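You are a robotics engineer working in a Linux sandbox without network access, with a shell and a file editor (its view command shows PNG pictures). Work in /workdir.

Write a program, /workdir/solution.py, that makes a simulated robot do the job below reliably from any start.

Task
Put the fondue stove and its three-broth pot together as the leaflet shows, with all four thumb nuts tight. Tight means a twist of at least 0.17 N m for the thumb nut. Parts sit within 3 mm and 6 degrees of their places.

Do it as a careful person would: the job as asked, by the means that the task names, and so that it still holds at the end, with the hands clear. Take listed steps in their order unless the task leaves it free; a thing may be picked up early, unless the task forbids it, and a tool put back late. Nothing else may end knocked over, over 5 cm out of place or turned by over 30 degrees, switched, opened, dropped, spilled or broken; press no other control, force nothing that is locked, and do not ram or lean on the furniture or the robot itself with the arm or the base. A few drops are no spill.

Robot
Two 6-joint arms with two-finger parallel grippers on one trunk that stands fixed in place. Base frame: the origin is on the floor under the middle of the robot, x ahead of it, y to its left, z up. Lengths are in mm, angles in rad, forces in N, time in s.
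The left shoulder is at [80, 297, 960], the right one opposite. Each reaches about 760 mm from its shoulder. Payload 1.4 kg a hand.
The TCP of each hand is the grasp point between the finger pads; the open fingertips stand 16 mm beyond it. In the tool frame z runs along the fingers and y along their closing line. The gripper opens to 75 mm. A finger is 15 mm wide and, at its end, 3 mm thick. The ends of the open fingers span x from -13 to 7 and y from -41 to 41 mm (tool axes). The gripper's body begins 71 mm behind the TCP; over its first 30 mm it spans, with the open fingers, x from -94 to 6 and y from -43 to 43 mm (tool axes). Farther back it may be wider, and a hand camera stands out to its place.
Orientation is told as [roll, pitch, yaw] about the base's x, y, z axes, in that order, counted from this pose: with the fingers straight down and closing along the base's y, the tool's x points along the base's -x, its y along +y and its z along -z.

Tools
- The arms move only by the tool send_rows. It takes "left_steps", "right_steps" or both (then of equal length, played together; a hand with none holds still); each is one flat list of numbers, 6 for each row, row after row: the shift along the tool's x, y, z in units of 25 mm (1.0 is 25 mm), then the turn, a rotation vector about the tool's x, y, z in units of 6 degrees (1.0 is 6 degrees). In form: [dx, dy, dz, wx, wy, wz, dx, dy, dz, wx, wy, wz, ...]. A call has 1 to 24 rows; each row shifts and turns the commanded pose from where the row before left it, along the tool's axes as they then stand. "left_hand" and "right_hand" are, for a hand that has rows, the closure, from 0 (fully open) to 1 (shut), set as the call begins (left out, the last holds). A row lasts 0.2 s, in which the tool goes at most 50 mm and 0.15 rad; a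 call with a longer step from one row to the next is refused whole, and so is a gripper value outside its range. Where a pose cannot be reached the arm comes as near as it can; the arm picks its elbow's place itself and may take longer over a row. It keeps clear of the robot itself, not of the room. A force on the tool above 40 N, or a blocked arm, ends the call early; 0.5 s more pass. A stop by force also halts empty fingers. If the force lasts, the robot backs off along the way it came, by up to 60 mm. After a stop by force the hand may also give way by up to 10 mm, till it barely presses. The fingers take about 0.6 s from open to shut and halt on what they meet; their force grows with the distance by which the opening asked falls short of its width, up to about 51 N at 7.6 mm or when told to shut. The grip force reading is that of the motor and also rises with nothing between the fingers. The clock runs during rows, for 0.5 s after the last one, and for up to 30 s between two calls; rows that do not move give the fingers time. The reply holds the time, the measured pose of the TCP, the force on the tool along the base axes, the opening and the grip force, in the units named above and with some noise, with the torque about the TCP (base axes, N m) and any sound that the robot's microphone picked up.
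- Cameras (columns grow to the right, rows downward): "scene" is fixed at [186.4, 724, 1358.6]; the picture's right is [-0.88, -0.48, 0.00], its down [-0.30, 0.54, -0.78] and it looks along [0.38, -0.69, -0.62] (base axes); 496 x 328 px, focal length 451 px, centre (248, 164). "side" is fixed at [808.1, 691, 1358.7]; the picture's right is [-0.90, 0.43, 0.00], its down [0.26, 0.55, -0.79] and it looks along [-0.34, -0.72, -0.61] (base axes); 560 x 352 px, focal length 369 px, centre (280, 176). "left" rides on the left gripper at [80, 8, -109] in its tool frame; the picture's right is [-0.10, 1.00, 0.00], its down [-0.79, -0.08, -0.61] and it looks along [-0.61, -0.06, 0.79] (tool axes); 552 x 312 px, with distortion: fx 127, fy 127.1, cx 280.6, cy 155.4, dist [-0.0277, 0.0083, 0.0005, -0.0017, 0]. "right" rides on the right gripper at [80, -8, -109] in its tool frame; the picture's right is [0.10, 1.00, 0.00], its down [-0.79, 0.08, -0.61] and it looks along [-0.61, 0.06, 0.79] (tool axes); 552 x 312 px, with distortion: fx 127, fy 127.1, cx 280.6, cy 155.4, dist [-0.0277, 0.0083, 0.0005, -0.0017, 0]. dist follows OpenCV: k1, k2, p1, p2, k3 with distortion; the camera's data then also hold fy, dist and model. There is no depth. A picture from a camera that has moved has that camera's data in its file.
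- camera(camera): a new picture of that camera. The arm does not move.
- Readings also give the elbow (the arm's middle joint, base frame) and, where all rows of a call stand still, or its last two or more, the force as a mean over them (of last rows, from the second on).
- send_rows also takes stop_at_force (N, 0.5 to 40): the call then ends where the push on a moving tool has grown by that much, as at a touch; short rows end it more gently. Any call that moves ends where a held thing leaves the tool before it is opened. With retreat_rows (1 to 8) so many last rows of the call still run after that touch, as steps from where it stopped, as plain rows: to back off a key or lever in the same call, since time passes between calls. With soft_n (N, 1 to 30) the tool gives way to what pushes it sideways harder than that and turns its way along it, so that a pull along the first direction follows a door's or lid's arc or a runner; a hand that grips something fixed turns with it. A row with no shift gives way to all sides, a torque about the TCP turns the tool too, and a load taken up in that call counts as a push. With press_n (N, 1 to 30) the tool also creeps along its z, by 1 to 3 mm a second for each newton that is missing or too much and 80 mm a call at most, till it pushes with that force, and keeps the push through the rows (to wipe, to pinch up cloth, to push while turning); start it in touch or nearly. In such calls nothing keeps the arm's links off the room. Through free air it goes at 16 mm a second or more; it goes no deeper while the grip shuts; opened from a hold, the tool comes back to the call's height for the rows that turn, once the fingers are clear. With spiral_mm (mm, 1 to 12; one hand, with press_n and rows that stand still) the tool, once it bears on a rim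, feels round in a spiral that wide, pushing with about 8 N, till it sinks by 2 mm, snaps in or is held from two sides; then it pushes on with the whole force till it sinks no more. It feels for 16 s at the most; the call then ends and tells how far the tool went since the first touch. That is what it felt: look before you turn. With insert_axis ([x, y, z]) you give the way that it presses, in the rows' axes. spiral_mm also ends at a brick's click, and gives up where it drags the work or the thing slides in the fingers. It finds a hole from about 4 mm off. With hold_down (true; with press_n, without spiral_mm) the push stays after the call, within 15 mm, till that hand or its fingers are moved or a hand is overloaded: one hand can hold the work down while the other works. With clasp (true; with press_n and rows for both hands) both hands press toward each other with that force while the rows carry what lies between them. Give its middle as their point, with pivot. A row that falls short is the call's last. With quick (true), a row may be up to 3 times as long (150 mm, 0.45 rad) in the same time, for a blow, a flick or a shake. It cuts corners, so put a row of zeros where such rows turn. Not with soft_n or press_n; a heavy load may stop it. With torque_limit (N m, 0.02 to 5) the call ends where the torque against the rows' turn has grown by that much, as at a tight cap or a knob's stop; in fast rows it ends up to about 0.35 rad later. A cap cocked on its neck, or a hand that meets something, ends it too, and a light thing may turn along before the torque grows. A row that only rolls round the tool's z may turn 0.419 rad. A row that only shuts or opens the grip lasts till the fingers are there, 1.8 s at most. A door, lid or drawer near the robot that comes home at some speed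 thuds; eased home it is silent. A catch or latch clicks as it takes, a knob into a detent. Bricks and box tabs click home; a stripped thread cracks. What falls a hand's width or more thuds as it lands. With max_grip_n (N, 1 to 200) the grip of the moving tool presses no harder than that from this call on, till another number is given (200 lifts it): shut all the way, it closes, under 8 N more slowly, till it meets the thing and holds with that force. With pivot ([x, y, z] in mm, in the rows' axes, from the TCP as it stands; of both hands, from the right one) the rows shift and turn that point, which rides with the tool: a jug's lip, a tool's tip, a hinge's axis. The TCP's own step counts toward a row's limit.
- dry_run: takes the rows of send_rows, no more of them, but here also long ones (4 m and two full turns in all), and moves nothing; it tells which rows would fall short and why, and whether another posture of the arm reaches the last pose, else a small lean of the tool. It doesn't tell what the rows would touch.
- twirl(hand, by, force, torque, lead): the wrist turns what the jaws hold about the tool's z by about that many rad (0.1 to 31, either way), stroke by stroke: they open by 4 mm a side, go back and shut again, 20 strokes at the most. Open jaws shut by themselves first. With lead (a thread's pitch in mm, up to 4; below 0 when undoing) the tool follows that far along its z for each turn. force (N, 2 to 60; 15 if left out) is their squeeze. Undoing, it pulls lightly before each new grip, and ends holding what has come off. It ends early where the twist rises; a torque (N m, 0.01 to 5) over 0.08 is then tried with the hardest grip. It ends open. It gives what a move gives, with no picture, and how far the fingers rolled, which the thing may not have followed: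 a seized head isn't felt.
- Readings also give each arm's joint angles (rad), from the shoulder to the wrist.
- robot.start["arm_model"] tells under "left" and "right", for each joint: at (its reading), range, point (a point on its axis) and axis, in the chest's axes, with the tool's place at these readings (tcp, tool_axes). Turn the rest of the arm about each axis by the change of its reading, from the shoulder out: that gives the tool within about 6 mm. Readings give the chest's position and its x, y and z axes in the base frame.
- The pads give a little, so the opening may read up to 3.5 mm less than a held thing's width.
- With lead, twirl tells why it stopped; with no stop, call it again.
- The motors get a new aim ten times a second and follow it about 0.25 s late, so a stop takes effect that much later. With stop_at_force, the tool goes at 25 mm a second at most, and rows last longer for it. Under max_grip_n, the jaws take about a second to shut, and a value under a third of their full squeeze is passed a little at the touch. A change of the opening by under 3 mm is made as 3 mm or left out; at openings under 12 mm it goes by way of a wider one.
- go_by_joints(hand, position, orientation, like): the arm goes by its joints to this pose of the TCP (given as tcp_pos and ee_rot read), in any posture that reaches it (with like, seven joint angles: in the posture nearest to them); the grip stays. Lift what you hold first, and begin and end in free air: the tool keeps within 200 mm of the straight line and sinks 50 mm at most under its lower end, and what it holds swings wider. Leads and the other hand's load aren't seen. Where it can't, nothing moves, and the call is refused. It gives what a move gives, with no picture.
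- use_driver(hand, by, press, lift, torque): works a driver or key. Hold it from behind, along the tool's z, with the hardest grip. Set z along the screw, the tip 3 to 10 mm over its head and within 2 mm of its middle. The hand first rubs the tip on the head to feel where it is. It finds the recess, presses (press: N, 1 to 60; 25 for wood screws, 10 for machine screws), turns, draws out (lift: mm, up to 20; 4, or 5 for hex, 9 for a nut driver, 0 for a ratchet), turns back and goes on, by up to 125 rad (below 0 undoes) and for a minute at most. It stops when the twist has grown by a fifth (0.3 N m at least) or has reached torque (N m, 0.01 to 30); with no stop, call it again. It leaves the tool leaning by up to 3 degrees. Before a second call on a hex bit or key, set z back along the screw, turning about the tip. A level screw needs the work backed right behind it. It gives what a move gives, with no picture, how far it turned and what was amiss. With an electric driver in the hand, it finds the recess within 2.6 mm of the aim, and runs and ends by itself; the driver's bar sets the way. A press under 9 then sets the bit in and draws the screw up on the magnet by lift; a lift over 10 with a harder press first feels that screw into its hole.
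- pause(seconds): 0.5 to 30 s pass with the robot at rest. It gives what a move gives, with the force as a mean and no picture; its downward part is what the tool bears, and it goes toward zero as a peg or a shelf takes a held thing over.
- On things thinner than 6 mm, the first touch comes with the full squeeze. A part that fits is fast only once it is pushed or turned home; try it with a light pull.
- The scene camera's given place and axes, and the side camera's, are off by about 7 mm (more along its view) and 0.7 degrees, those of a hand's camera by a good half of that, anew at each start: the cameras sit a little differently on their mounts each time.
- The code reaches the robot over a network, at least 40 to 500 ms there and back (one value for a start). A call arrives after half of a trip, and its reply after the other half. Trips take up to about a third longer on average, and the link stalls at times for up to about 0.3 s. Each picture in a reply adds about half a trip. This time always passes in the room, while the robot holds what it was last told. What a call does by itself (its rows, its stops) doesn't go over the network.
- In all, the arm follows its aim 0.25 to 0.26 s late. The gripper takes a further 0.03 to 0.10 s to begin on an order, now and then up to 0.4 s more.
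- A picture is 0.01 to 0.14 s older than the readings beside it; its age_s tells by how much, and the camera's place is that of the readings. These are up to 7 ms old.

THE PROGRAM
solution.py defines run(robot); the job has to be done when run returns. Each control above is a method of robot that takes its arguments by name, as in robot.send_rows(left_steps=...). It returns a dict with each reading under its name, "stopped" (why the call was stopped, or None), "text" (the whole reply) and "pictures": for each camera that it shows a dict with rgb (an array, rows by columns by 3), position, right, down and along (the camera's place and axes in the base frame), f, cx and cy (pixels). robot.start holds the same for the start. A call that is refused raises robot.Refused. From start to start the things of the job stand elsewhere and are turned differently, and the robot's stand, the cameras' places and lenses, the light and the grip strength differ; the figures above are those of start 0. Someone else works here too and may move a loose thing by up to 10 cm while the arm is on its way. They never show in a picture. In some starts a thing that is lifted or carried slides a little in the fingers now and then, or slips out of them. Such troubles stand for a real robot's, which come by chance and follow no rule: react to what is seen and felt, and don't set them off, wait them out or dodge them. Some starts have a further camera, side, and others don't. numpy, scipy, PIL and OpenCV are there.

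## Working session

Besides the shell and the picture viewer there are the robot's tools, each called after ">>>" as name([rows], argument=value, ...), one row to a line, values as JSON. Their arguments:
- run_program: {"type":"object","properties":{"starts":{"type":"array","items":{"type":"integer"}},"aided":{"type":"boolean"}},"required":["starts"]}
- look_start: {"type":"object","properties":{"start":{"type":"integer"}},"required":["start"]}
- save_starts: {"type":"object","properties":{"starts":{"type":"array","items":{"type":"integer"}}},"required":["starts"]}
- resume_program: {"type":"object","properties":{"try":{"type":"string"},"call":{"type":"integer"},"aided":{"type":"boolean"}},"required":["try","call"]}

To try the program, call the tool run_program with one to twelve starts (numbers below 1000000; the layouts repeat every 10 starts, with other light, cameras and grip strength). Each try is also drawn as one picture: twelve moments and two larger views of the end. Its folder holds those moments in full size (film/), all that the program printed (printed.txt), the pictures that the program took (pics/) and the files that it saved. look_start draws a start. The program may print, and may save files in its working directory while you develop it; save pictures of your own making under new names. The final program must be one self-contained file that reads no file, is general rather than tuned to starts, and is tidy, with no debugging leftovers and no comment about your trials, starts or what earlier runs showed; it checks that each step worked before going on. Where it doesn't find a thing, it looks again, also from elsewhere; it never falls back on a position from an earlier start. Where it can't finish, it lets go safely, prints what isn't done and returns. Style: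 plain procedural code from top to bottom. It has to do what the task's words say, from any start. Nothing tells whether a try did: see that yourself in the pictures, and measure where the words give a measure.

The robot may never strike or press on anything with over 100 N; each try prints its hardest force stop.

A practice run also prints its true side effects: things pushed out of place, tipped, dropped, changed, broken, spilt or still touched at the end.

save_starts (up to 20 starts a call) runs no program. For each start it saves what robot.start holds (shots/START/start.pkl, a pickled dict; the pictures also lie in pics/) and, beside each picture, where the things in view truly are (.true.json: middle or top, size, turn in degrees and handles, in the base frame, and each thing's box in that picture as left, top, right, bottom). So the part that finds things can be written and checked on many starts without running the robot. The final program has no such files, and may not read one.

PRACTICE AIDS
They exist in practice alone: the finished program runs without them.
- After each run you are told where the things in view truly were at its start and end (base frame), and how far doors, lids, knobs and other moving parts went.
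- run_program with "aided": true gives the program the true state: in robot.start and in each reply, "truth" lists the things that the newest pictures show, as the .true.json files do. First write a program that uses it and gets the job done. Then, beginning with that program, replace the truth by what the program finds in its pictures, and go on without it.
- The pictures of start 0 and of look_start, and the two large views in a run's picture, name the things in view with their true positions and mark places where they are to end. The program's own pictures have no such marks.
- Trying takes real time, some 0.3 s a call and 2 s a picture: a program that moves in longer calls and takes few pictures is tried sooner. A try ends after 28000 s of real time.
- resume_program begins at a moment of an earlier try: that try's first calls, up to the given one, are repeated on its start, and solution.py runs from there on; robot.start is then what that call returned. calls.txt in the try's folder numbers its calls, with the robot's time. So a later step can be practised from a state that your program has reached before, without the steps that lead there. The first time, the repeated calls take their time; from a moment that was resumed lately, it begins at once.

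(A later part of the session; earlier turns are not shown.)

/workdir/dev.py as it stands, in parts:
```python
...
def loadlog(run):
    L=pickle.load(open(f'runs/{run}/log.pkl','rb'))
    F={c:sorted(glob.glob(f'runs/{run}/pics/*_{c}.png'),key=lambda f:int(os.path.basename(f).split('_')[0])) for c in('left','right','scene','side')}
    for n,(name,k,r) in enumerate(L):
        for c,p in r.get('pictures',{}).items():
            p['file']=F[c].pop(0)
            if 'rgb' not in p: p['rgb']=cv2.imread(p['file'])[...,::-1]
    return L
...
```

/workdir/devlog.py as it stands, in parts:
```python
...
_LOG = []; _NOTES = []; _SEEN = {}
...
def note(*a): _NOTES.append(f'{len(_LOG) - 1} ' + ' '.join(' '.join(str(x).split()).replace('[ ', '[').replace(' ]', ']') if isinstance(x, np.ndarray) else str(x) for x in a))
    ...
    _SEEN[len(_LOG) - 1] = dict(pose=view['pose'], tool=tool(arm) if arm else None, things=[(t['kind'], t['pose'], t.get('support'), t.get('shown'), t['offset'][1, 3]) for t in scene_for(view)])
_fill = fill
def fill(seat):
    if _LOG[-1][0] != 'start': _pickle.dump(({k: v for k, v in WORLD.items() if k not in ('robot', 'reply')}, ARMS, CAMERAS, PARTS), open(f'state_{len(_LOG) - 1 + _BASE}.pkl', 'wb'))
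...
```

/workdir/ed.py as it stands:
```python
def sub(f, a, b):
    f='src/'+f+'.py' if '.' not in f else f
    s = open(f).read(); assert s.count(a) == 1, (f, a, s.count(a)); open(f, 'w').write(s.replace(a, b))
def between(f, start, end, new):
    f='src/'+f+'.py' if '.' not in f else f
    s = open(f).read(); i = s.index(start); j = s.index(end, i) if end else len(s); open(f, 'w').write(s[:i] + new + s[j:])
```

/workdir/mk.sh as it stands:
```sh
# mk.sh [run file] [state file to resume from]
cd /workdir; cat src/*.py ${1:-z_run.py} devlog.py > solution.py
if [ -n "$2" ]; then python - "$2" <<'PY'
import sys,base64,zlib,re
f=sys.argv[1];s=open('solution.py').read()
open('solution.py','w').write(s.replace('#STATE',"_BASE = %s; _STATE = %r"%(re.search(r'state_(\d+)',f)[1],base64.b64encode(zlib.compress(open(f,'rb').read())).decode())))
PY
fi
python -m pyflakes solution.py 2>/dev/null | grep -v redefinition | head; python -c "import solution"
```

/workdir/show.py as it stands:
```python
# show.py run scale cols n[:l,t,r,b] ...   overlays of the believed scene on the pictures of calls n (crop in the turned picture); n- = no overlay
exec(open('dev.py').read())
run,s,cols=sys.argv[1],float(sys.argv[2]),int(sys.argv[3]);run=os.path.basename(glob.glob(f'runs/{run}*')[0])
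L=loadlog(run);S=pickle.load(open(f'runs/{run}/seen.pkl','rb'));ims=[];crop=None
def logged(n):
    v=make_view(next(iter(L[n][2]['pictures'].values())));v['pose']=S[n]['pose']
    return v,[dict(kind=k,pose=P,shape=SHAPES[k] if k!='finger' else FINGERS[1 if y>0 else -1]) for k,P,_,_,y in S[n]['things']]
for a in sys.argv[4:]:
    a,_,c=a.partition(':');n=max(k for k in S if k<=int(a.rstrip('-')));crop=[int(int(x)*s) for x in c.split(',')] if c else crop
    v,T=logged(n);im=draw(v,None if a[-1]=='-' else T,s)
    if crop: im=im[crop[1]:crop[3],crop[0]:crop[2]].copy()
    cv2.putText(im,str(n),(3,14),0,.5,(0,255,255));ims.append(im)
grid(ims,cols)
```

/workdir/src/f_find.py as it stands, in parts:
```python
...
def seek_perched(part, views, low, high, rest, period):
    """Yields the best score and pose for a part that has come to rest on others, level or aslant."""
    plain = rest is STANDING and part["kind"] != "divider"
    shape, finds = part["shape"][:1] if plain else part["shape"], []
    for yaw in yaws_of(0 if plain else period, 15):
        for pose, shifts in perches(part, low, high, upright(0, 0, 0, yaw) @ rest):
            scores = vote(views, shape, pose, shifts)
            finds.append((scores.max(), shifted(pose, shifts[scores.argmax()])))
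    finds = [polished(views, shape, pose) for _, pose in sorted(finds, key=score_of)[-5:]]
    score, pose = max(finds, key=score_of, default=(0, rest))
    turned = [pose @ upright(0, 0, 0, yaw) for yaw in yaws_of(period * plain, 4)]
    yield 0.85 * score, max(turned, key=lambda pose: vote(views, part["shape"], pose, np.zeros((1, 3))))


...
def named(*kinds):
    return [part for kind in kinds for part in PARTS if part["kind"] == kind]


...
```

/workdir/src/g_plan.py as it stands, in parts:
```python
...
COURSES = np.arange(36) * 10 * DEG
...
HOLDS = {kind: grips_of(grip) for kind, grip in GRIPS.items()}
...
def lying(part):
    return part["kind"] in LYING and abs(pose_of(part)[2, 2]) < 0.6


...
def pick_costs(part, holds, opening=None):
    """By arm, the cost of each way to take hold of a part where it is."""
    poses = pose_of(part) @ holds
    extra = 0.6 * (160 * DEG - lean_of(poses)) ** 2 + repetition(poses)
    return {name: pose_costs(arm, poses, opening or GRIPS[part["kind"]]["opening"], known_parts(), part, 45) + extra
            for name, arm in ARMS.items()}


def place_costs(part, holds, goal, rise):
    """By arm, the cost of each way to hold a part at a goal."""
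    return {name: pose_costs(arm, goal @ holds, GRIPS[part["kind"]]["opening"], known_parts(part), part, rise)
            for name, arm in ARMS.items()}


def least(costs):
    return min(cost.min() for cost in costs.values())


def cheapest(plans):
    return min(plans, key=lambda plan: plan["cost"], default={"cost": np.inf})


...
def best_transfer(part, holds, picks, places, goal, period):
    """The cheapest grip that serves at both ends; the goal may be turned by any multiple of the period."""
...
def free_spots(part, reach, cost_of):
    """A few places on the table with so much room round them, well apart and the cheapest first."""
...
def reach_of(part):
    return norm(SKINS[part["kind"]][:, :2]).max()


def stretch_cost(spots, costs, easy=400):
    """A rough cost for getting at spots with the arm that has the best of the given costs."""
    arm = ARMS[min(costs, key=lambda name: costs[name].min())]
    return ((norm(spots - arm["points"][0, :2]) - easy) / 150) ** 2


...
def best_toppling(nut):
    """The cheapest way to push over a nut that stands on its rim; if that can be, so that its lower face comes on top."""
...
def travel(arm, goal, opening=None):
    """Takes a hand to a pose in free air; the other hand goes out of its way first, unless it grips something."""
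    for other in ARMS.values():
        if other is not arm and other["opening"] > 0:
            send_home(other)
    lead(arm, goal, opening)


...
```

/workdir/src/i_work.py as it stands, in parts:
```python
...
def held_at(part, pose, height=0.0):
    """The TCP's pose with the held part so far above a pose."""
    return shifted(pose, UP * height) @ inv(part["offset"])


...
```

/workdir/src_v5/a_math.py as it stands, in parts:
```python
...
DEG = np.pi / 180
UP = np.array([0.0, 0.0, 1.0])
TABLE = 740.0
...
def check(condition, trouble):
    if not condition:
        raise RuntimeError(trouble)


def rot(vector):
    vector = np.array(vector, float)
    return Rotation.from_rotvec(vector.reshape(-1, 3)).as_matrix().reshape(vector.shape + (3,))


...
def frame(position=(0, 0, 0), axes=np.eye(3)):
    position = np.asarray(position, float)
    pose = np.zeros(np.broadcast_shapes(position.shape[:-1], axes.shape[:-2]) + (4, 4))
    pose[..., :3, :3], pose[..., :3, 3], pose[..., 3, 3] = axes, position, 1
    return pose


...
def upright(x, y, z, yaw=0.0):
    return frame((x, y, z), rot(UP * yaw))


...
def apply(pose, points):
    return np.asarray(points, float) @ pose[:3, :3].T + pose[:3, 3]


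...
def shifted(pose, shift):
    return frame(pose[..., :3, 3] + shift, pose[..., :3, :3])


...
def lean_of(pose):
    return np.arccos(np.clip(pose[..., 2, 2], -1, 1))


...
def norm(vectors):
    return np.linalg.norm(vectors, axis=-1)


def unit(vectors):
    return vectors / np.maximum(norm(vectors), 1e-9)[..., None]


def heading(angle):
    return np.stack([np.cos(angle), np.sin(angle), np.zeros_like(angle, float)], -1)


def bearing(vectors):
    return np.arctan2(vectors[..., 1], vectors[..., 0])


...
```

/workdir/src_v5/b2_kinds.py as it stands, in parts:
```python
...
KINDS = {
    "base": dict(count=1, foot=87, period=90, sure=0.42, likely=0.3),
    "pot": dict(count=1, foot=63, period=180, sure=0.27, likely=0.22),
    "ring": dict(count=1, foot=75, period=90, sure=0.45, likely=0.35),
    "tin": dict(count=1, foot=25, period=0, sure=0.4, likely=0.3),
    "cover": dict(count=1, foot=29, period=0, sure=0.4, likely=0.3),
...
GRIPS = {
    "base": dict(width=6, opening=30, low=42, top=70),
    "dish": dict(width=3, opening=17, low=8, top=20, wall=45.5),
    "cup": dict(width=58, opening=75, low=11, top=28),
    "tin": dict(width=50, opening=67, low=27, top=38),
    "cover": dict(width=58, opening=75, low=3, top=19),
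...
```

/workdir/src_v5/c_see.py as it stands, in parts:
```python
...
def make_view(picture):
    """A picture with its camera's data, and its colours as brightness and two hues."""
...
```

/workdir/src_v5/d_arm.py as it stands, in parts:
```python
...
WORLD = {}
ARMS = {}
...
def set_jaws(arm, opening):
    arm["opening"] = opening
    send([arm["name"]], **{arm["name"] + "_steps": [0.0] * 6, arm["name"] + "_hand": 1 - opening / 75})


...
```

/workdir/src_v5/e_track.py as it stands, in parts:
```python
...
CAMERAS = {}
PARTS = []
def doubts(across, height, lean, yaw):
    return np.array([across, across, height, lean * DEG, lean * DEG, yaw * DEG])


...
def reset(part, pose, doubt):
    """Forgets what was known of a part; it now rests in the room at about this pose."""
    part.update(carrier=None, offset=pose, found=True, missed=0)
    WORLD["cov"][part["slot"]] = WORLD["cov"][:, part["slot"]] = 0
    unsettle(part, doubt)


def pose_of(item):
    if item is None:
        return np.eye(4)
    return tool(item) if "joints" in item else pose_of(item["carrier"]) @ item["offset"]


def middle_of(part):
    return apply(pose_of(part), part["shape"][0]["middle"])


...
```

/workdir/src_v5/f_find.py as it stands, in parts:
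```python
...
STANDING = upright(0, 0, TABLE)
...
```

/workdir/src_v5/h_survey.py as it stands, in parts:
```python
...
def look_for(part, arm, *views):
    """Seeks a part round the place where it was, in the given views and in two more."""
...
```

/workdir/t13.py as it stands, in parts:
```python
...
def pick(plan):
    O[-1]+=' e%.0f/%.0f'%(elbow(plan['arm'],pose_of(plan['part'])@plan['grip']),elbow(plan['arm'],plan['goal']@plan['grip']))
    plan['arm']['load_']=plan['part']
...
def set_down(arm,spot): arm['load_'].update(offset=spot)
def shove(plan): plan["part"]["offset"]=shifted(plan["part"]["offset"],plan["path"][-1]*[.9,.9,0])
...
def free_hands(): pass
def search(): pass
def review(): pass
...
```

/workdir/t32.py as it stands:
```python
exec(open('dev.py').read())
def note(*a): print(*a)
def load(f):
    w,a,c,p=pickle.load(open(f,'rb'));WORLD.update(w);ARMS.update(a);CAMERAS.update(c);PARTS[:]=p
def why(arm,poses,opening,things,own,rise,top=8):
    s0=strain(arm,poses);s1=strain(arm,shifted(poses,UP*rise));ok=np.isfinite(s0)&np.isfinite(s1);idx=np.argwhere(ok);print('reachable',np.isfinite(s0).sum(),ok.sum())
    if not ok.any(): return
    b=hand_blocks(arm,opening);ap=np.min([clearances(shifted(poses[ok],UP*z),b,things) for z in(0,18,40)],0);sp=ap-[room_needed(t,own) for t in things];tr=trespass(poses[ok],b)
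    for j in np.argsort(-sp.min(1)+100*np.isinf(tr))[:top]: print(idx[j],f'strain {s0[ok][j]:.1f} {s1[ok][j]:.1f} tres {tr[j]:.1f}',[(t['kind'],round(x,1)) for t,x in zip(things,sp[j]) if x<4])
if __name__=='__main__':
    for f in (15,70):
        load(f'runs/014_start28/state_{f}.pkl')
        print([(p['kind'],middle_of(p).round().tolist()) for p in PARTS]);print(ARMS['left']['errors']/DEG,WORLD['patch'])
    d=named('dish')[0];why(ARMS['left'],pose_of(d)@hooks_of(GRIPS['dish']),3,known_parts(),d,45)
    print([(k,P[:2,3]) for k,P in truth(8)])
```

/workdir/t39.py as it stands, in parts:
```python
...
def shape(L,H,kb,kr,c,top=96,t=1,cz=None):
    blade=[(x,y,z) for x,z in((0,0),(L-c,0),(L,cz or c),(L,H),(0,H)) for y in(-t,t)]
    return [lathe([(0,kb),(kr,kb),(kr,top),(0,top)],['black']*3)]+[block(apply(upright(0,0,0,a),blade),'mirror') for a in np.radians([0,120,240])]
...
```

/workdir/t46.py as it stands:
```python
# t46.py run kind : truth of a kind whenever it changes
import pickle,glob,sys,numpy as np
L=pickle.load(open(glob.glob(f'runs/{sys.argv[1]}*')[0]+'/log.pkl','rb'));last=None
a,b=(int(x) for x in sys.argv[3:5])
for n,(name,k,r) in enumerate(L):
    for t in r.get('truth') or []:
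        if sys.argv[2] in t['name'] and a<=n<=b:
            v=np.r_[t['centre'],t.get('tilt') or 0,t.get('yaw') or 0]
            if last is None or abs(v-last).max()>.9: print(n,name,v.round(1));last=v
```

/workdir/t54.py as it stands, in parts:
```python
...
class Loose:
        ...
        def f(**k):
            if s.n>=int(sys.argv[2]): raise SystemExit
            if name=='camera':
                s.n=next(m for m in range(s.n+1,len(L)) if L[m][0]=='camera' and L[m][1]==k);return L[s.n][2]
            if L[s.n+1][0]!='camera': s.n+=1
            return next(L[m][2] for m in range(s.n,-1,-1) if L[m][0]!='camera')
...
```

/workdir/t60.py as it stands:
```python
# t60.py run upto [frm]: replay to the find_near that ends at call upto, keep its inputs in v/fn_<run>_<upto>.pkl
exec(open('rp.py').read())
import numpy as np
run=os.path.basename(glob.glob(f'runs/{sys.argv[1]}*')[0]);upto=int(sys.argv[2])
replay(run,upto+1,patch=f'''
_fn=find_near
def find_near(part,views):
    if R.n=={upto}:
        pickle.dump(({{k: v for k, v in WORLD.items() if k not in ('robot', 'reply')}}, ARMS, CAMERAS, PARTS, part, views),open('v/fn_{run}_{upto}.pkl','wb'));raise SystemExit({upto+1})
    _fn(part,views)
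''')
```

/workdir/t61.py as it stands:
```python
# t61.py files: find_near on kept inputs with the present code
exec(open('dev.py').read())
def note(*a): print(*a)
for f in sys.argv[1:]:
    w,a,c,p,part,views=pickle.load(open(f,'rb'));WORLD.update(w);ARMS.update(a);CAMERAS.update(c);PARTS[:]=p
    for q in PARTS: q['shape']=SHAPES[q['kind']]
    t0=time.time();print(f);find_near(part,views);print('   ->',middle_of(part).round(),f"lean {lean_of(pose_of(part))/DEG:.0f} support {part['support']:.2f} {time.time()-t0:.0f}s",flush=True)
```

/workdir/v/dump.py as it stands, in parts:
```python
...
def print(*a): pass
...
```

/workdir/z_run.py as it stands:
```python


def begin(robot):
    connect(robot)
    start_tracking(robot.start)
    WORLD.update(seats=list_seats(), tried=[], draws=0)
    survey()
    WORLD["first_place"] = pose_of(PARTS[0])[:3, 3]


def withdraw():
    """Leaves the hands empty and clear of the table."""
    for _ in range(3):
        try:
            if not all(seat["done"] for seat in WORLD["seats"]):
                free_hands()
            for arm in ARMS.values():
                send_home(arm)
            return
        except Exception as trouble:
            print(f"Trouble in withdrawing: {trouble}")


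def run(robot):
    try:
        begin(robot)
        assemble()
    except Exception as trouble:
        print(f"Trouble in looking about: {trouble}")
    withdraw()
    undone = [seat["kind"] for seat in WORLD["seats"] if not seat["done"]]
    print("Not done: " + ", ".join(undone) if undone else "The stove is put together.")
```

```bash
cd /workdir; export OMP_NUM_THREADS=1 OPENBLAS_NUM_THREADS=1; grep -n "find near" runs/022*/notes.txt | cut -c6-100; (for a in "021_start50 1232" "021_start50 261" "021_start50 139" "021_start50 409" "021_start55 111"; do python3 t60.py $a >/dev/null; done & for a in "021_start59 425" "022_start71 637" "022_start71 655" "022_start77 1298" "021_start51 850"; do python3 t60.py $a >/dev/null; done; wait); ls v/fn_*
```

```text
022_start70/notes.txt:24:61   find near cup 0.65 [-52. 20.] lean 0
022_start71/notes.txt:77:186   find near snuffer 0.59 [-62.7 20.] lean 0
022_start71/notes.txt:163:361   find near divider 0.64 [1.3 0.] lean 0
022_start71/notes.txt:267:637   find near nut 0.49 [-1.3 -32.] lean 0
022_start71/notes.txt:277:655   find near nut 0.51 [50.7 42.7] lean 0
022_start72/notes.txt:45:110   find near snuffer 0.74 [-1.3 4.] lean 0
022_start73/notes.txt:19:60   find near dish 0.47 [-29.3 17.3] lean 0
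022_start73/notes.txt:23:67   find near tin 0.68 [-84. 61.3] lean 0
022_start73/notes.txt:26:71   find near cover 0.35 [0. 0.] lean 0
022_start73/notes.txt:28:76   find near cup 0.62 [-62.7 34.7] lean 0
022_start73/notes.txt:30:81   find near nut 0.43 [-80. 32.] lean 0
022_start73/notes.txt:46:138   find near dish 0.33 [0. 0.] lean 0
022_start73/notes.txt:48:142   find near tin 0.15 [0. 0.] lean 0
022_start73/notes.txt:50:147   find near cup 0.71 [-9.3 -54.7] lean 0
022_start73/notes.txt:52:152   find near nut 0.59 [74.7 -32.] lean 0
022_start73/notes.txt:61:188   find near dish 0.26 [0. 0.] lean 0
022_start73/notes.txt:71:225   find near dish 0.28 [0. 0.] lean 0
022_start73/notes.txt:92:306   find near dish 0.25 [0. 0.] lean 0
022_start73/notes.txt:102:343   find near dish 0.24 [0. 0.] lean 0
022_start73/notes.txt:112:380   find near dish 0.28 [0. 0.] lean 0
022_start73/notes.txt:122:417   find near dish 0.26 [0. 0.] lean 0
022_start73/notes.txt:132:454   find near dish 0.29 [0. 0.] lean 0
022_start73/notes.txt:142:491   find near dish 0.25 [0. 0.] lean 0
022_start73/notes.txt:152:528   find near dish 0.28 [0. 0.] lean 0
022_start74/notes.txt:123:266   find near base 0.26 [0. 0.] lean 0
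022_start74/notes.txt:135:300   find near base 0.21 [0. 0.] lean 0
022_start74/notes.txt:149:337   find near base 0.26 [0. 0.] lean 0
022_start74/notes.txt:553:1365   find near divider 0.56 [-1.3 1.3] lean 0
022_start77/notes.txt:286:732   find near nut 0.63 [-24. -44.] lean 0
022_start77/notes.txt:295:746   find near nut 0.38 [0. 0.] lean 0
022_start77/notes.txt:305:765   find near nut 0.31 [0. 0.] lean 0
022_start77/notes.txt:516:1298   find near pot 0.32 [16. 102.7] lean 0
022_start78/notes.txt:26:75   find near dish 0.49 [-46.7 1.3] lean 0
022_start79/notes.txt:154:368   find near nut 0.46 [-74.7 5.3] lean 0
022_start80/notes.txt:373:971   find near nut 0.52 [33.3 18.7] lean 0
022_start83/notes.txt:47:122   find near nut 0.71 [-10.7 -62.7] lean 0
022_start83/notes.txt:251:555   find near nut 0.37 [0. 0.] lean 1
v/fn_021_start50_1232.pkl
v/fn_021_start50_139.pkl
v/fn_021_start50_261.pkl
v/fn_021_start50_409.pkl
v/fn_021_start51_850.pkl
v/fn_021_start55_111.pkl
v/fn_021_start59_425.pkl
v/fn_022_start71_637.pkl
v/fn_022_start71_655.pkl
v/fn_022_start77_1298.pkl
v/fn_022_start83_555.pkl
```

```bash
cd /workdir; export OMP_NUM_THREADS=1 OPENBLAS_NUM_THREADS=1; (python3 t61.py v/fn_021_start50*.pkl v/fn_021_start59* > v/o1.txt 2>&1 & python3 t61.py v/fn_021_start5[15]*.pkl v/fn_022* > v/o2.txt 2>&1; wait); cat v/o1.txt v/o2.txt | grep -v "find near" | cut -c1-200
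```

```text
v/fn_021_start50_1232.pkl
   finds pot 0.12 [626.  66. 785.] 0; 0.18 [556. -61. 885.] 0; 0.25 [549. -72. 896.] 15;
   -> [552. -65. 891.] lean 3 support 0.23 18s
v/fn_021_start50_139.pkl
   finds cover 0.46 [388.   8. 750.] 0; 0.15 [542. -59. 794.] 0; 0.21 [386. -30. 814.] 36;
   -> [389.   9. 749.] lean 0 support 0.98 6s
v/fn_021_start50_261.pkl
   finds leg 0.34 [462. 264. 780.] 0; 0.53 [362. 316. 751.] 90; 0.02 [ 609. -117.  798.] 0; 0.28 [467. 272. 810.] 13; 0.43 [369. 326. 744.] 97;
   -> [361. 315. 751.] lean 90 support 0.93 33s
v/fn_021_start50_409.pkl
   finds ring 0.58 [568. 120. 745.] 0; 0.11 [541. -55. 843.] 0; 0.59 [564. 119. 751.] 7;
   -> [563. 119. 755.] lean 8 support 0.87 6s
v/fn_021_start59_425.pkl
   finds nut 0.16 [ 716. -157.  746.] 0; 0.17 [ 716. -153.  752.] 90; 0.40 [564. -41. 860.] 0; 0.48 [559. -44. 861.] 40; 0.47 [559. -43. 858.] 83;
   -> [558. -45. 861.] lean 42 support 0.64 103s
v/fn_021_start51_850.pkl
   finds nut 0.73 [518. 178. 746.] 0; 0.60 [514. 178. 752.] 90; 0.11 [482.  75. 861.] 0; 0.48 [622.  79. 854.] 10; 0.42 [611. -35. 863.] 83;
   -> [517. 178. 746.] lean 0 support 1.00 64s
v/fn_021_start55_111.pkl
   finds cup 0.66 [ 393. -210.  754.] 0; 0.14 [ 554. -165.  770.] 0; 0.35 [516. -90. 859.] 33;
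   -> [ 391. -208.  754.] lean 0 support 0.62 6s
v/fn_022_start71_637.pkl
   finds nut 0.49 [496. 331. 746.] 0; 0.51 [493. 331. 752.] 90; 0.09 [626. -67. 860.] 0; 0.52 [380. 443. 745.] 6; 0.41 [377. 440. 758.] 90;
   -> [379. 444. 745.] lean 6 support 1.00 17s
v/fn_022_start71_655.pkl
   finds nut 0.51 [432. 366. 746.] 0; 0.50 [425. 366. 752.] 90; 0.04 [638. -56. 860.] 0; 0.38 [490. 330. 755.] 36; 0.44 [494. 329. 751.] 94;
   -> [431. 366. 746.] lean 0 support 0.78 16s
v/fn_022_start77_1298.pkl
   finds pot 0.32 [ 645. -219.  785.] 0; 0.13 [563. -27. 885.] 0; 0.26 [ 645. -218.  788.] 2;
   -> [ 644. -220.  785.] lean 0 support 0.71 11s
v/fn_022_start83_555.pkl
   finds nut 0.37 [528.  26. 746.] 0; 0.53 [526.  24. 752.] 90; 0.08 [673. -30. 860.] 0; 0.40 [529.  25. 749.] 31; 0.47 [526.  24. 755.] 89;
   -> [527.  25. 753.] lean 90 support 0.66 36s
```

```bash
cd /workdir; export OMP_NUM_THREADS=1 OPENBLAS_NUM_THREADS=1; python3 t46.py 021_start50 ring 395 412; python3 t46.py 021_start50 pot 1190 1240;  python3 show.py 021_start50 1 3 1228- 1230- 1232-
```

```text
395 camera [637. 149. 745.   0.  84.]
399 send_rows [628. 153. 768.   2.  84.]
400 camera [629. 152. 769.   2.  84.]
401 send_rows [565. 122. 756.   7.  72.]
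1190 send_rows [ 677. -235.  785.    0.  -88.]
1202 send_rows [ 675. -236.  786.    1.  -90.]
1204 send_rows [ 668. -240.  787.    2.  -85.]
1206 send_rows [541. -56. 894.  20. -83.]
1207 camera [542. -56. 894.  20. -83.]
1208 send_rows [545. -54. 896.  23. -82.]
1209 send_rows [546. -53. 896.  24. -82.]
1210 send_rows [546. -53. 897.  25. -82.]
1212 send_rows [546. -53. 896.  24. -82.]
1213 send_rows [546. -53. 896.  24. -81.]
1214 send_rows [546. -54. 896.  24. -82.]
1216 send_rows [545. -57. 896.  26. -77.]
1218 send_rows [549. -56. 898.  35. -71.]
1219 send_rows [549. -56. 898.  36. -71.]
1220 send_rows [549. -57. 898.  36. -70.]
1221 camera [549. -57. 898.  35. -70.]
1222 send_rows [550. -60. 898.  36. -66.]
1223 send_rows [550. -61. 898.  36. -66.]
1224 send_rows [552. -64. 895.  24. -66.]
1225 go_by_joints [553. -68. 893.  18. -65.]
1226 send_rows [553. -67. 893.  16. -63.]
1229 send_rows [549. -48. 885.   0. -54.]
1231 send_rows [551. -48. 885.   0. -55.]
```

View /workdir/v/m.png

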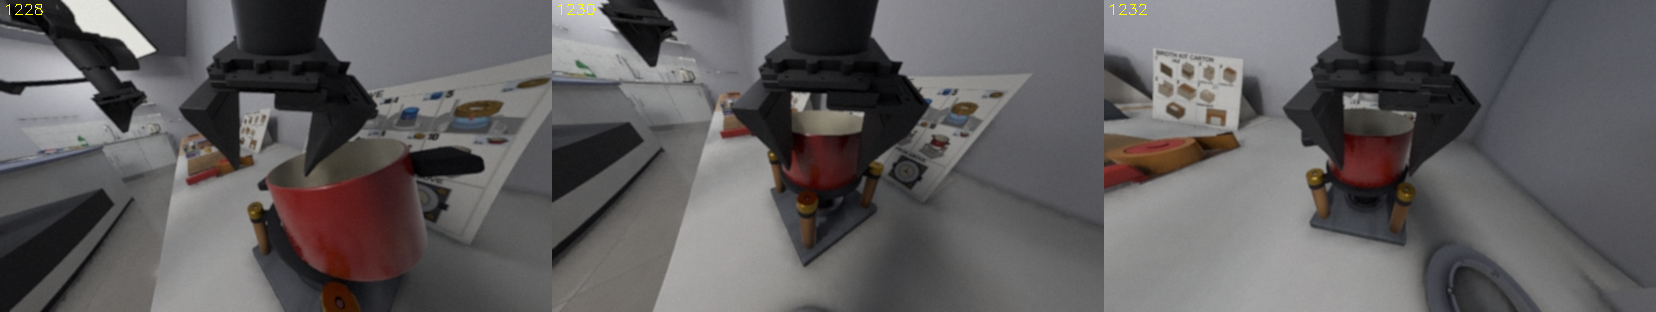

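```bash
cd /workdir; export OMP_NUM_THREADS=1 OPENBLAS_NUM_THREADS=1; python3 - <<'E'
exec(open('ed.py').read())
sub('f_find','''    score, pose = max(finds, key=score_of, default=(0, rest))
''','''    twins = [middle_of(other) for other in named(part["kind"]) if other["found"]]
    finds = [found for found in finds if all(norm(apply(found[1], shape[0]["middle"]) - twin) > 22 for twin in twins)]
    score, pose = max(finds, key=score_of, default=(0, rest))
''')
s=open('devlog.py').read()
s=s.replace('''_fill = fill
''','''def truth_near(word, place):
    T = next((r["truth"] for n, k, r in _LOG[::-1] if r.get("truth")), [])
    T = sorted((norm(np.array(t["centre"]) - place), np.round(t["centre"]).tolist(), round(t.get("tilt", 0))) for t in T if word in t["name"])
    return T[0][1:] if T else None
_find_near = find_near
def find_near(part, views):
    slim = [{k: v for k, v in view.items() if k not in ('likeness', 'free')} for view in views]
    if _KEEP: _pickle.dump(({k: v for k, v in WORLD.items() if k not in ('robot', 'reply')}, ARMS, CAMERAS, PARTS, part, slim), open(f'fn_{len(_LOG) - 1 + _BASE}.pkl', 'wb'))
    _find_near(part, views)
    note("   TRUE", truth_near(part["kind"], middle_of(part)), "believed", middle_of(part).round(), f"{lean_of(pose_of(part)) / DEG:.0f} {part['found']} {part['support']:.2f}")
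_KEEP = False
_fill = fill
''')
open('devlog.py','w').write(s)
E
python3 - <<'E'
import pickle
exec(open('/workdir/dev.py').read())
w,a,c,p,part,views=pickle.load(open('/workdir/v/fn_022_start83_555.pkl','rb'))
print({k:(v.shape,v.dtype) for k,v in views[0].items() if hasattr(v,'shape')})
E
ls -la v/fn_022_start83_555.pkl; df -h . | tail -1; du -sh runs; grep -A16 "^def make_view" src/c_see.py
```

```text
{'pose': ((4, 4), dtype('float64')), 'told': ((4, 4), dtype('float64')), 'rgb': ((312, 552, 3), dtype('float32')), 'tones': ((312, 552, 3), dtype('float32')), 'focal': ((2,), dtype('float64')), 'centre': ((2,), dtype('float64')), 'dist': ((5,), dtype('float64')), 'size': ((2,), dtype('int64')), 'angles': ((6,), dtype('float64'))}
-rw-r--r-- 1 agent agent 12650221 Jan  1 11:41 v/fn_022_start83_555.pkl
/dev/vda        252G  6.3G   75G   8% /
3.4G	runs
def make_view(picture):
    """A picture with its camera's data, and its colours as brightness and two hues."""
    rgb = np.asarray(picture["rgb"], np.float32)
    pose = frame(picture["position"], squared([picture["right"], picture["down"], picture["along"]]))
    soft = cv2.GaussianBlur(rgb, (0, 0), 2)
    plain = (soft.max(2) < 1.35 * soft.min(2)) & (soft.mean(2) > np.median(soft.mean(2))) & (soft.max(2) < 245)
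    cast = np.median(soft[plain] / soft[plain].mean(1, keepdims=True), 0) if plain.sum() > 500 else np.ones(3)
    rgb = (rgb / cast).astype(np.float32)
    return {"pose": pose, "told": pose.copy(), "rgb": rgb, "tones": cv2.GaussianBlur(tones(rgb), (0, 0), 0.6),
            "focal": np.array([picture["f"], picture.get("fy", picture["f"])]),
            "centre": np.array([picture["cx"], picture["cy"]]) - 0.5,
            "dist": np.array(picture.get("dist", np.zeros(5)), float),
            "size": np.array(rgb.shape[1::-1]), "blinds": []}


def tones(rgb):
    red, green, blue = np.moveaxis(np.asarray(rgb, np.float32), -1, 0)
```

```bash
cd /workdir; export OMP_NUM_THREADS=1 OPENBLAS_NUM_THREADS=1; python3 - <<'E'
s=open('devlog.py').read()
s=s.replace("if k not in ('likeness', 'free')}","if k not in ('likeness', 'free', 'rgb', 'tones')}").replace("if _KEEP: _pickle","_pickle").replace("_KEEP = False\n",'''_take_view = take_view
def take_view(name):
    view = _take_view(name); view['n'] = len(_LOG) - 1
    return view
''')
open('devlog.py','w').write(s)
s=open('t61.py').read()
s=s.replace("    t0=time.time()","    if 'tones' not in views[0]:\n        L=loadlog(f.split('/')[1])\n        for v in views: u=make_view(next(iter(L[v['n']][2]['pictures'].values())));v.update(rgb=u['rgb'],tones=u['tones'])\n    t0=time.time()")
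open('t61.py','w').write(s)
E
cat > x4.py <<'E'


def attempt(job):
    try:
        job()
    except Exception as trouble:
        note("TROUBLE", trouble, "" if isinstance(trouble, RuntimeError) else _tb.format_exc()[-600:])
        try:
            free_hands(); search()
        except Exception as trouble:
            note("TROUBLE2", trouble, "" if isinstance(trouble, RuntimeError) else _tb.format_exc()[-600:])
    WORLD["tried"].clear()


def lay_and_topple(dice):
    holds = HOLDS["nut"]
    nuts = [nut for nut in named("nut") if nut["found"] and not lying(nut)]
    picks, nut = min(((pick_costs(nut, holds), nut) for nut in nuts), key=lambda pair: min(c[:, 10].min() for c in pair[0].values()) + dice.random())
    plans = []; easy = dice.uniform(330, 470)
    for spot in free_spots(nut, 35, lambda spots: stretch_cost(spots, picks, easy))[:5]:
        for yaw in COURSES[::3]:
            goal = upright(*spot, yaw) @ frame((0, 0, TABLE + 13.5), rot((0, 78 * DEG, 0))) @ frame((0, 0, -6.5))
            places = {name: cost + 20 * np.abs((goal @ holds)[..., 2, 1]) for name, cost in place_costs(nut, holds, goal, 45).items()}
            plans.append(best_transfer(nut, holds, picks, places, goal, 0)); plans[-1]["cost"] += 3 * dice.random()
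    plan = cheapest(plans); check(np.isfinite(plan["cost"]), "no laying")
    note("LAY", middle_of(nut).round(), truth_near("nut", middle_of(nut)), plan["goal"][:3, 3], plan["arm"]["name"], f"{plan['cost']:.1f}")
    pick(plan); set_down(plan["arm"], plan["goal"])
    note("LAID", truth_near("nut", middle_of(nut)))
    look_for(nut, plan["arm"])
    for _ in range(3):
        true = truth_near("nut", middle_of(nut))
        if not nut["found"] or not true or abs(true[1] - 90) > 30: break
        if not lying(nut):
            reset(nut, shifted(plan["goal"], middle_of(nut) * [1, 1, 0] - apply(plan["goal"], (0, 0, 6.5)) * [1, 1, 0]), doubts(3, .1, .1, 5))
        saved = WORLD["tried"][:]
        q = best_toppling(nut)
        for _ in range(int(dice.integers(0, 6))):
            WORLD["tried"] += [pose_of(nut) @ q["grip"]] * 2; q = best_toppling(nut)
        P = pose_of(nut) @ q["grip"]; way = unit(q["path"][0] * [1, 1, 0])
        note("TOPPLE", true, q["arm"]["name"], f"cost {q['cost']:.1f} tilt {180 - lean_of(P) / DEG:.0f} z.way {P[:3, 2] @ way:.2f} y.way {abs(P[:3, 1] @ way):.2f} side {way @ pose_of(nut)[:3, 2]:.0f}")
        shove(q)
        note("TOPPLED", truth_near("nut", middle_of(nut)))


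def drop_one(kind, dice):
    holds = HOLDS[kind]
    parts = [part for part in named(kind) if part["found"] and not lying(part)]
    picks, part = min(((pick_costs(part, holds), part) for part in parts), key=lambda pair: least(pair[0]))
    home, plans = pose_of(part), []
    check(least(picks) < 9, "hard to pick")
    for _ in range(8):
        other = dice.choice([p for p in named("base", "base", "ring", "dish", "guard", "cover") if p is not part and p["found"]])
        way = heading(bearing(np.array([400, 0, 0]) - middle_of(other)) + dice.uniform(-1.3, 1.3))
        spot = (middle_of(other) + way * (KINDS[other["kind"]]["foot"] + KINDS[kind]["foot"] * dice.uniform(-0.7, 0.5))) * [1, 1, 0]
        goal = shifted(STANDING, spot + UP * (dice.uniform(50, 110) + 60 * (other["kind"] == "base")))
        plans.append({**best_transfer(part, holds, picks, place_costs(part, holds, goal, 30), goal, 0), "on": other["kind"]}); plans[-1]["cost"] += 6 * dice.random()
    plan = cheapest(plans); check(np.isfinite(plan["cost"]), "no drop"); arm = plan["arm"]
    note("DROP", kind, "on", plan["on"], plan["goal"][:3, 3])
    pick(plan); travel(arm, held_at(part, plan["goal"])); set_jaws(arm, GRIPS[kind]["opening"] + 8 * (GRIPS[kind]["opening"] < 60))
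    free_hands(); review(); search()
    note("DROPPED", truth_near(kind, middle_of(part)), middle_of(part).round(), f"{lean_of(pose_of(part)) / DEG:.0f}", part["found"])
    if part["found"] and not lying(part):
        picks = pick_costs(part, holds)
        plan = cheapest(best_transfer(part, holds, picks, place_costs(part, holds, goal, 45), goal, 0)
                        for goal in [home] + [shifted(STANDING, s) for s in free_spots(part, reach_of(part), lambda spots: stretch_cost(spots, picks))])
        note("BACK", f"{plan['cost']:.1f}"); check(np.isfinite(plan["cost"]), "no way back")
        pick(plan); set_down(plan["arm"], plan["goal"])
        note("RESTORED", truth_near(kind, middle_of(part)))


def assemble():
    dice = np.random.default_rng(int(abs(middle_of(PARTS[0])[0]) * 1000))
    for _ in range(3):
        attempt(lambda: lay_and_topple(dice))
    for kind in dice.choice(["cup", "tin", "cover", "snuffer", "leg", "ring", "dish", "guard", "pot", "nut", "divider"], 4, replace=False):
        attempt(lambda: drop_one(str(kind), dice))
E
cat z_run.py x4.py > v/x.py; bash mk.sh v/x.py; cat t54.py | head -30
```

```text
# dry test: the new program against an old log, with calls served loosely
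import sys
exec(open('dev.py').read())
run=os.path.basename(glob.glob(f'runs/{sys.argv[1]}*')[0]);L=loadlog(run)
src=open('solution.py').read().replace("_pickle.dump","(lambda *a:0)").replace("open('notes.txt', 'w')","open('v/notes.txt','w')").replace("open(f'state_{len(_LOG) - 1 + _BASE}.pkl', 'wb')","0").replace("open('log.pkl', 'wb')","0").replace("open('seen.pkl', 'wb')","0")
G={};exec(compile(src,'solution.py','exec'),G)
class Loose:
    Refused=KeyError
    def __init__(s): s.start=L[0][2];s.n=0
    def __getattr__(s,name):
        def f(**k):
            if s.n>=int(sys.argv[2]): raise SystemExit
            if name=='camera':
                s.n=next(m for m in range(s.n+1,len(L)) if L[m][0]=='camera' and L[m][1]==k);return L[s.n][2]
            if L[s.n+1][0]!='camera': s.n+=1
            return next(L[m][2] for m in range(s.n,-1,-1) if L[m][0]!='camera')
        return f
G['run'](Loose())
```

```bash
cd /workdir; export OMP_NUM_THREADS=1 OPENBLAS_NUM_THREADS=1; cat > t62.py <<'E'
exec(open('t32.py').read().split("if __name__")[0])
import traceback as _tb
load('runs/022_start76/state_17.pkl')
exec(open('x4.py').read())
S={'t':0}
def truth_near(w,p): return ([0,0,0],S['t'])
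def pick(plan): plan['arm']['l']=plan['part']
def set_down(arm,goal): arm['l']['offset']=goal;S['t']=90
def look_for(*a): pass
def shove(q): q['part']['offset']=shifted(STANDING,middle_of(q['part'])*[1,1,0]);S['t']=0
travel=set_jaws=free_hands=review=search=lambda *a:0
t0=time.time();assemble();print(time.time()-t0)
E
python3 t62.py
```

```text
LAY [299. 357. 746.] ([0, 0, 0], 0) [319.89 342.7  752.15] left 4.4
LAID ([0, 0, 0], 90)
TOPPLE ([0, 0, 0], 90) left cost 3.7 tilt 15 z.way -0.22 y.way 0.50 side 1
TOPPLED ([0, 0, 0], 0)
LAY [317. 337. 746.] ([0, 0, 0], 0) [316.71 270.83 752.15] left 3.4
LAID ([0, 0, 0], 90)
TOPPLE ([0, 0, 0], 90) left cost 4.0 tilt 20 z.way 0.34 y.way 0.00 side 1
TOPPLED ([0, 0, 0], 0)
LAY [317. 277. 746.] ([0, 0, 0], 0) [319.89 271.68 752.15] left 3.3
LAID ([0, 0, 0], 90)
TOPPLE ([0, 0, 0], 90) left cost 1.4 tilt 15 z.way -0.26 y.way 0.00 side 1
TOPPLED ([0, 0, 0], 0)
DROP guard on base [443.07  44.26 852.26]
DROPPED ([0, 0, 0], 0) [ 355. -251.  752.] 0 True
BACK 1.4
RESTORED ([0, 0, 0], 90)
DROP nut on ring [592.48  63.72 832.07]
DROPPED ([0, 0, 0], 90) [285.  75. 746.] 0 True
BACK 1.0
RESTORED ([0, 0, 0], 90)
DROP cup on ring [541.01 177.32 826.81]
DROPPED ([0, 0, 0], 90) [ 341. -128.  754.] 0 True
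BACK 1.0
RESTORED ([0, 0, 0], 90)
DROP tin on base [483.5   28.6  885.51]
DROPPED ([0, 0, 0], 90) [321. -15. 759.] 0 True
BACK 1.0
RESTORED ([0, 0, 0], 90)
97.61088871955872
```

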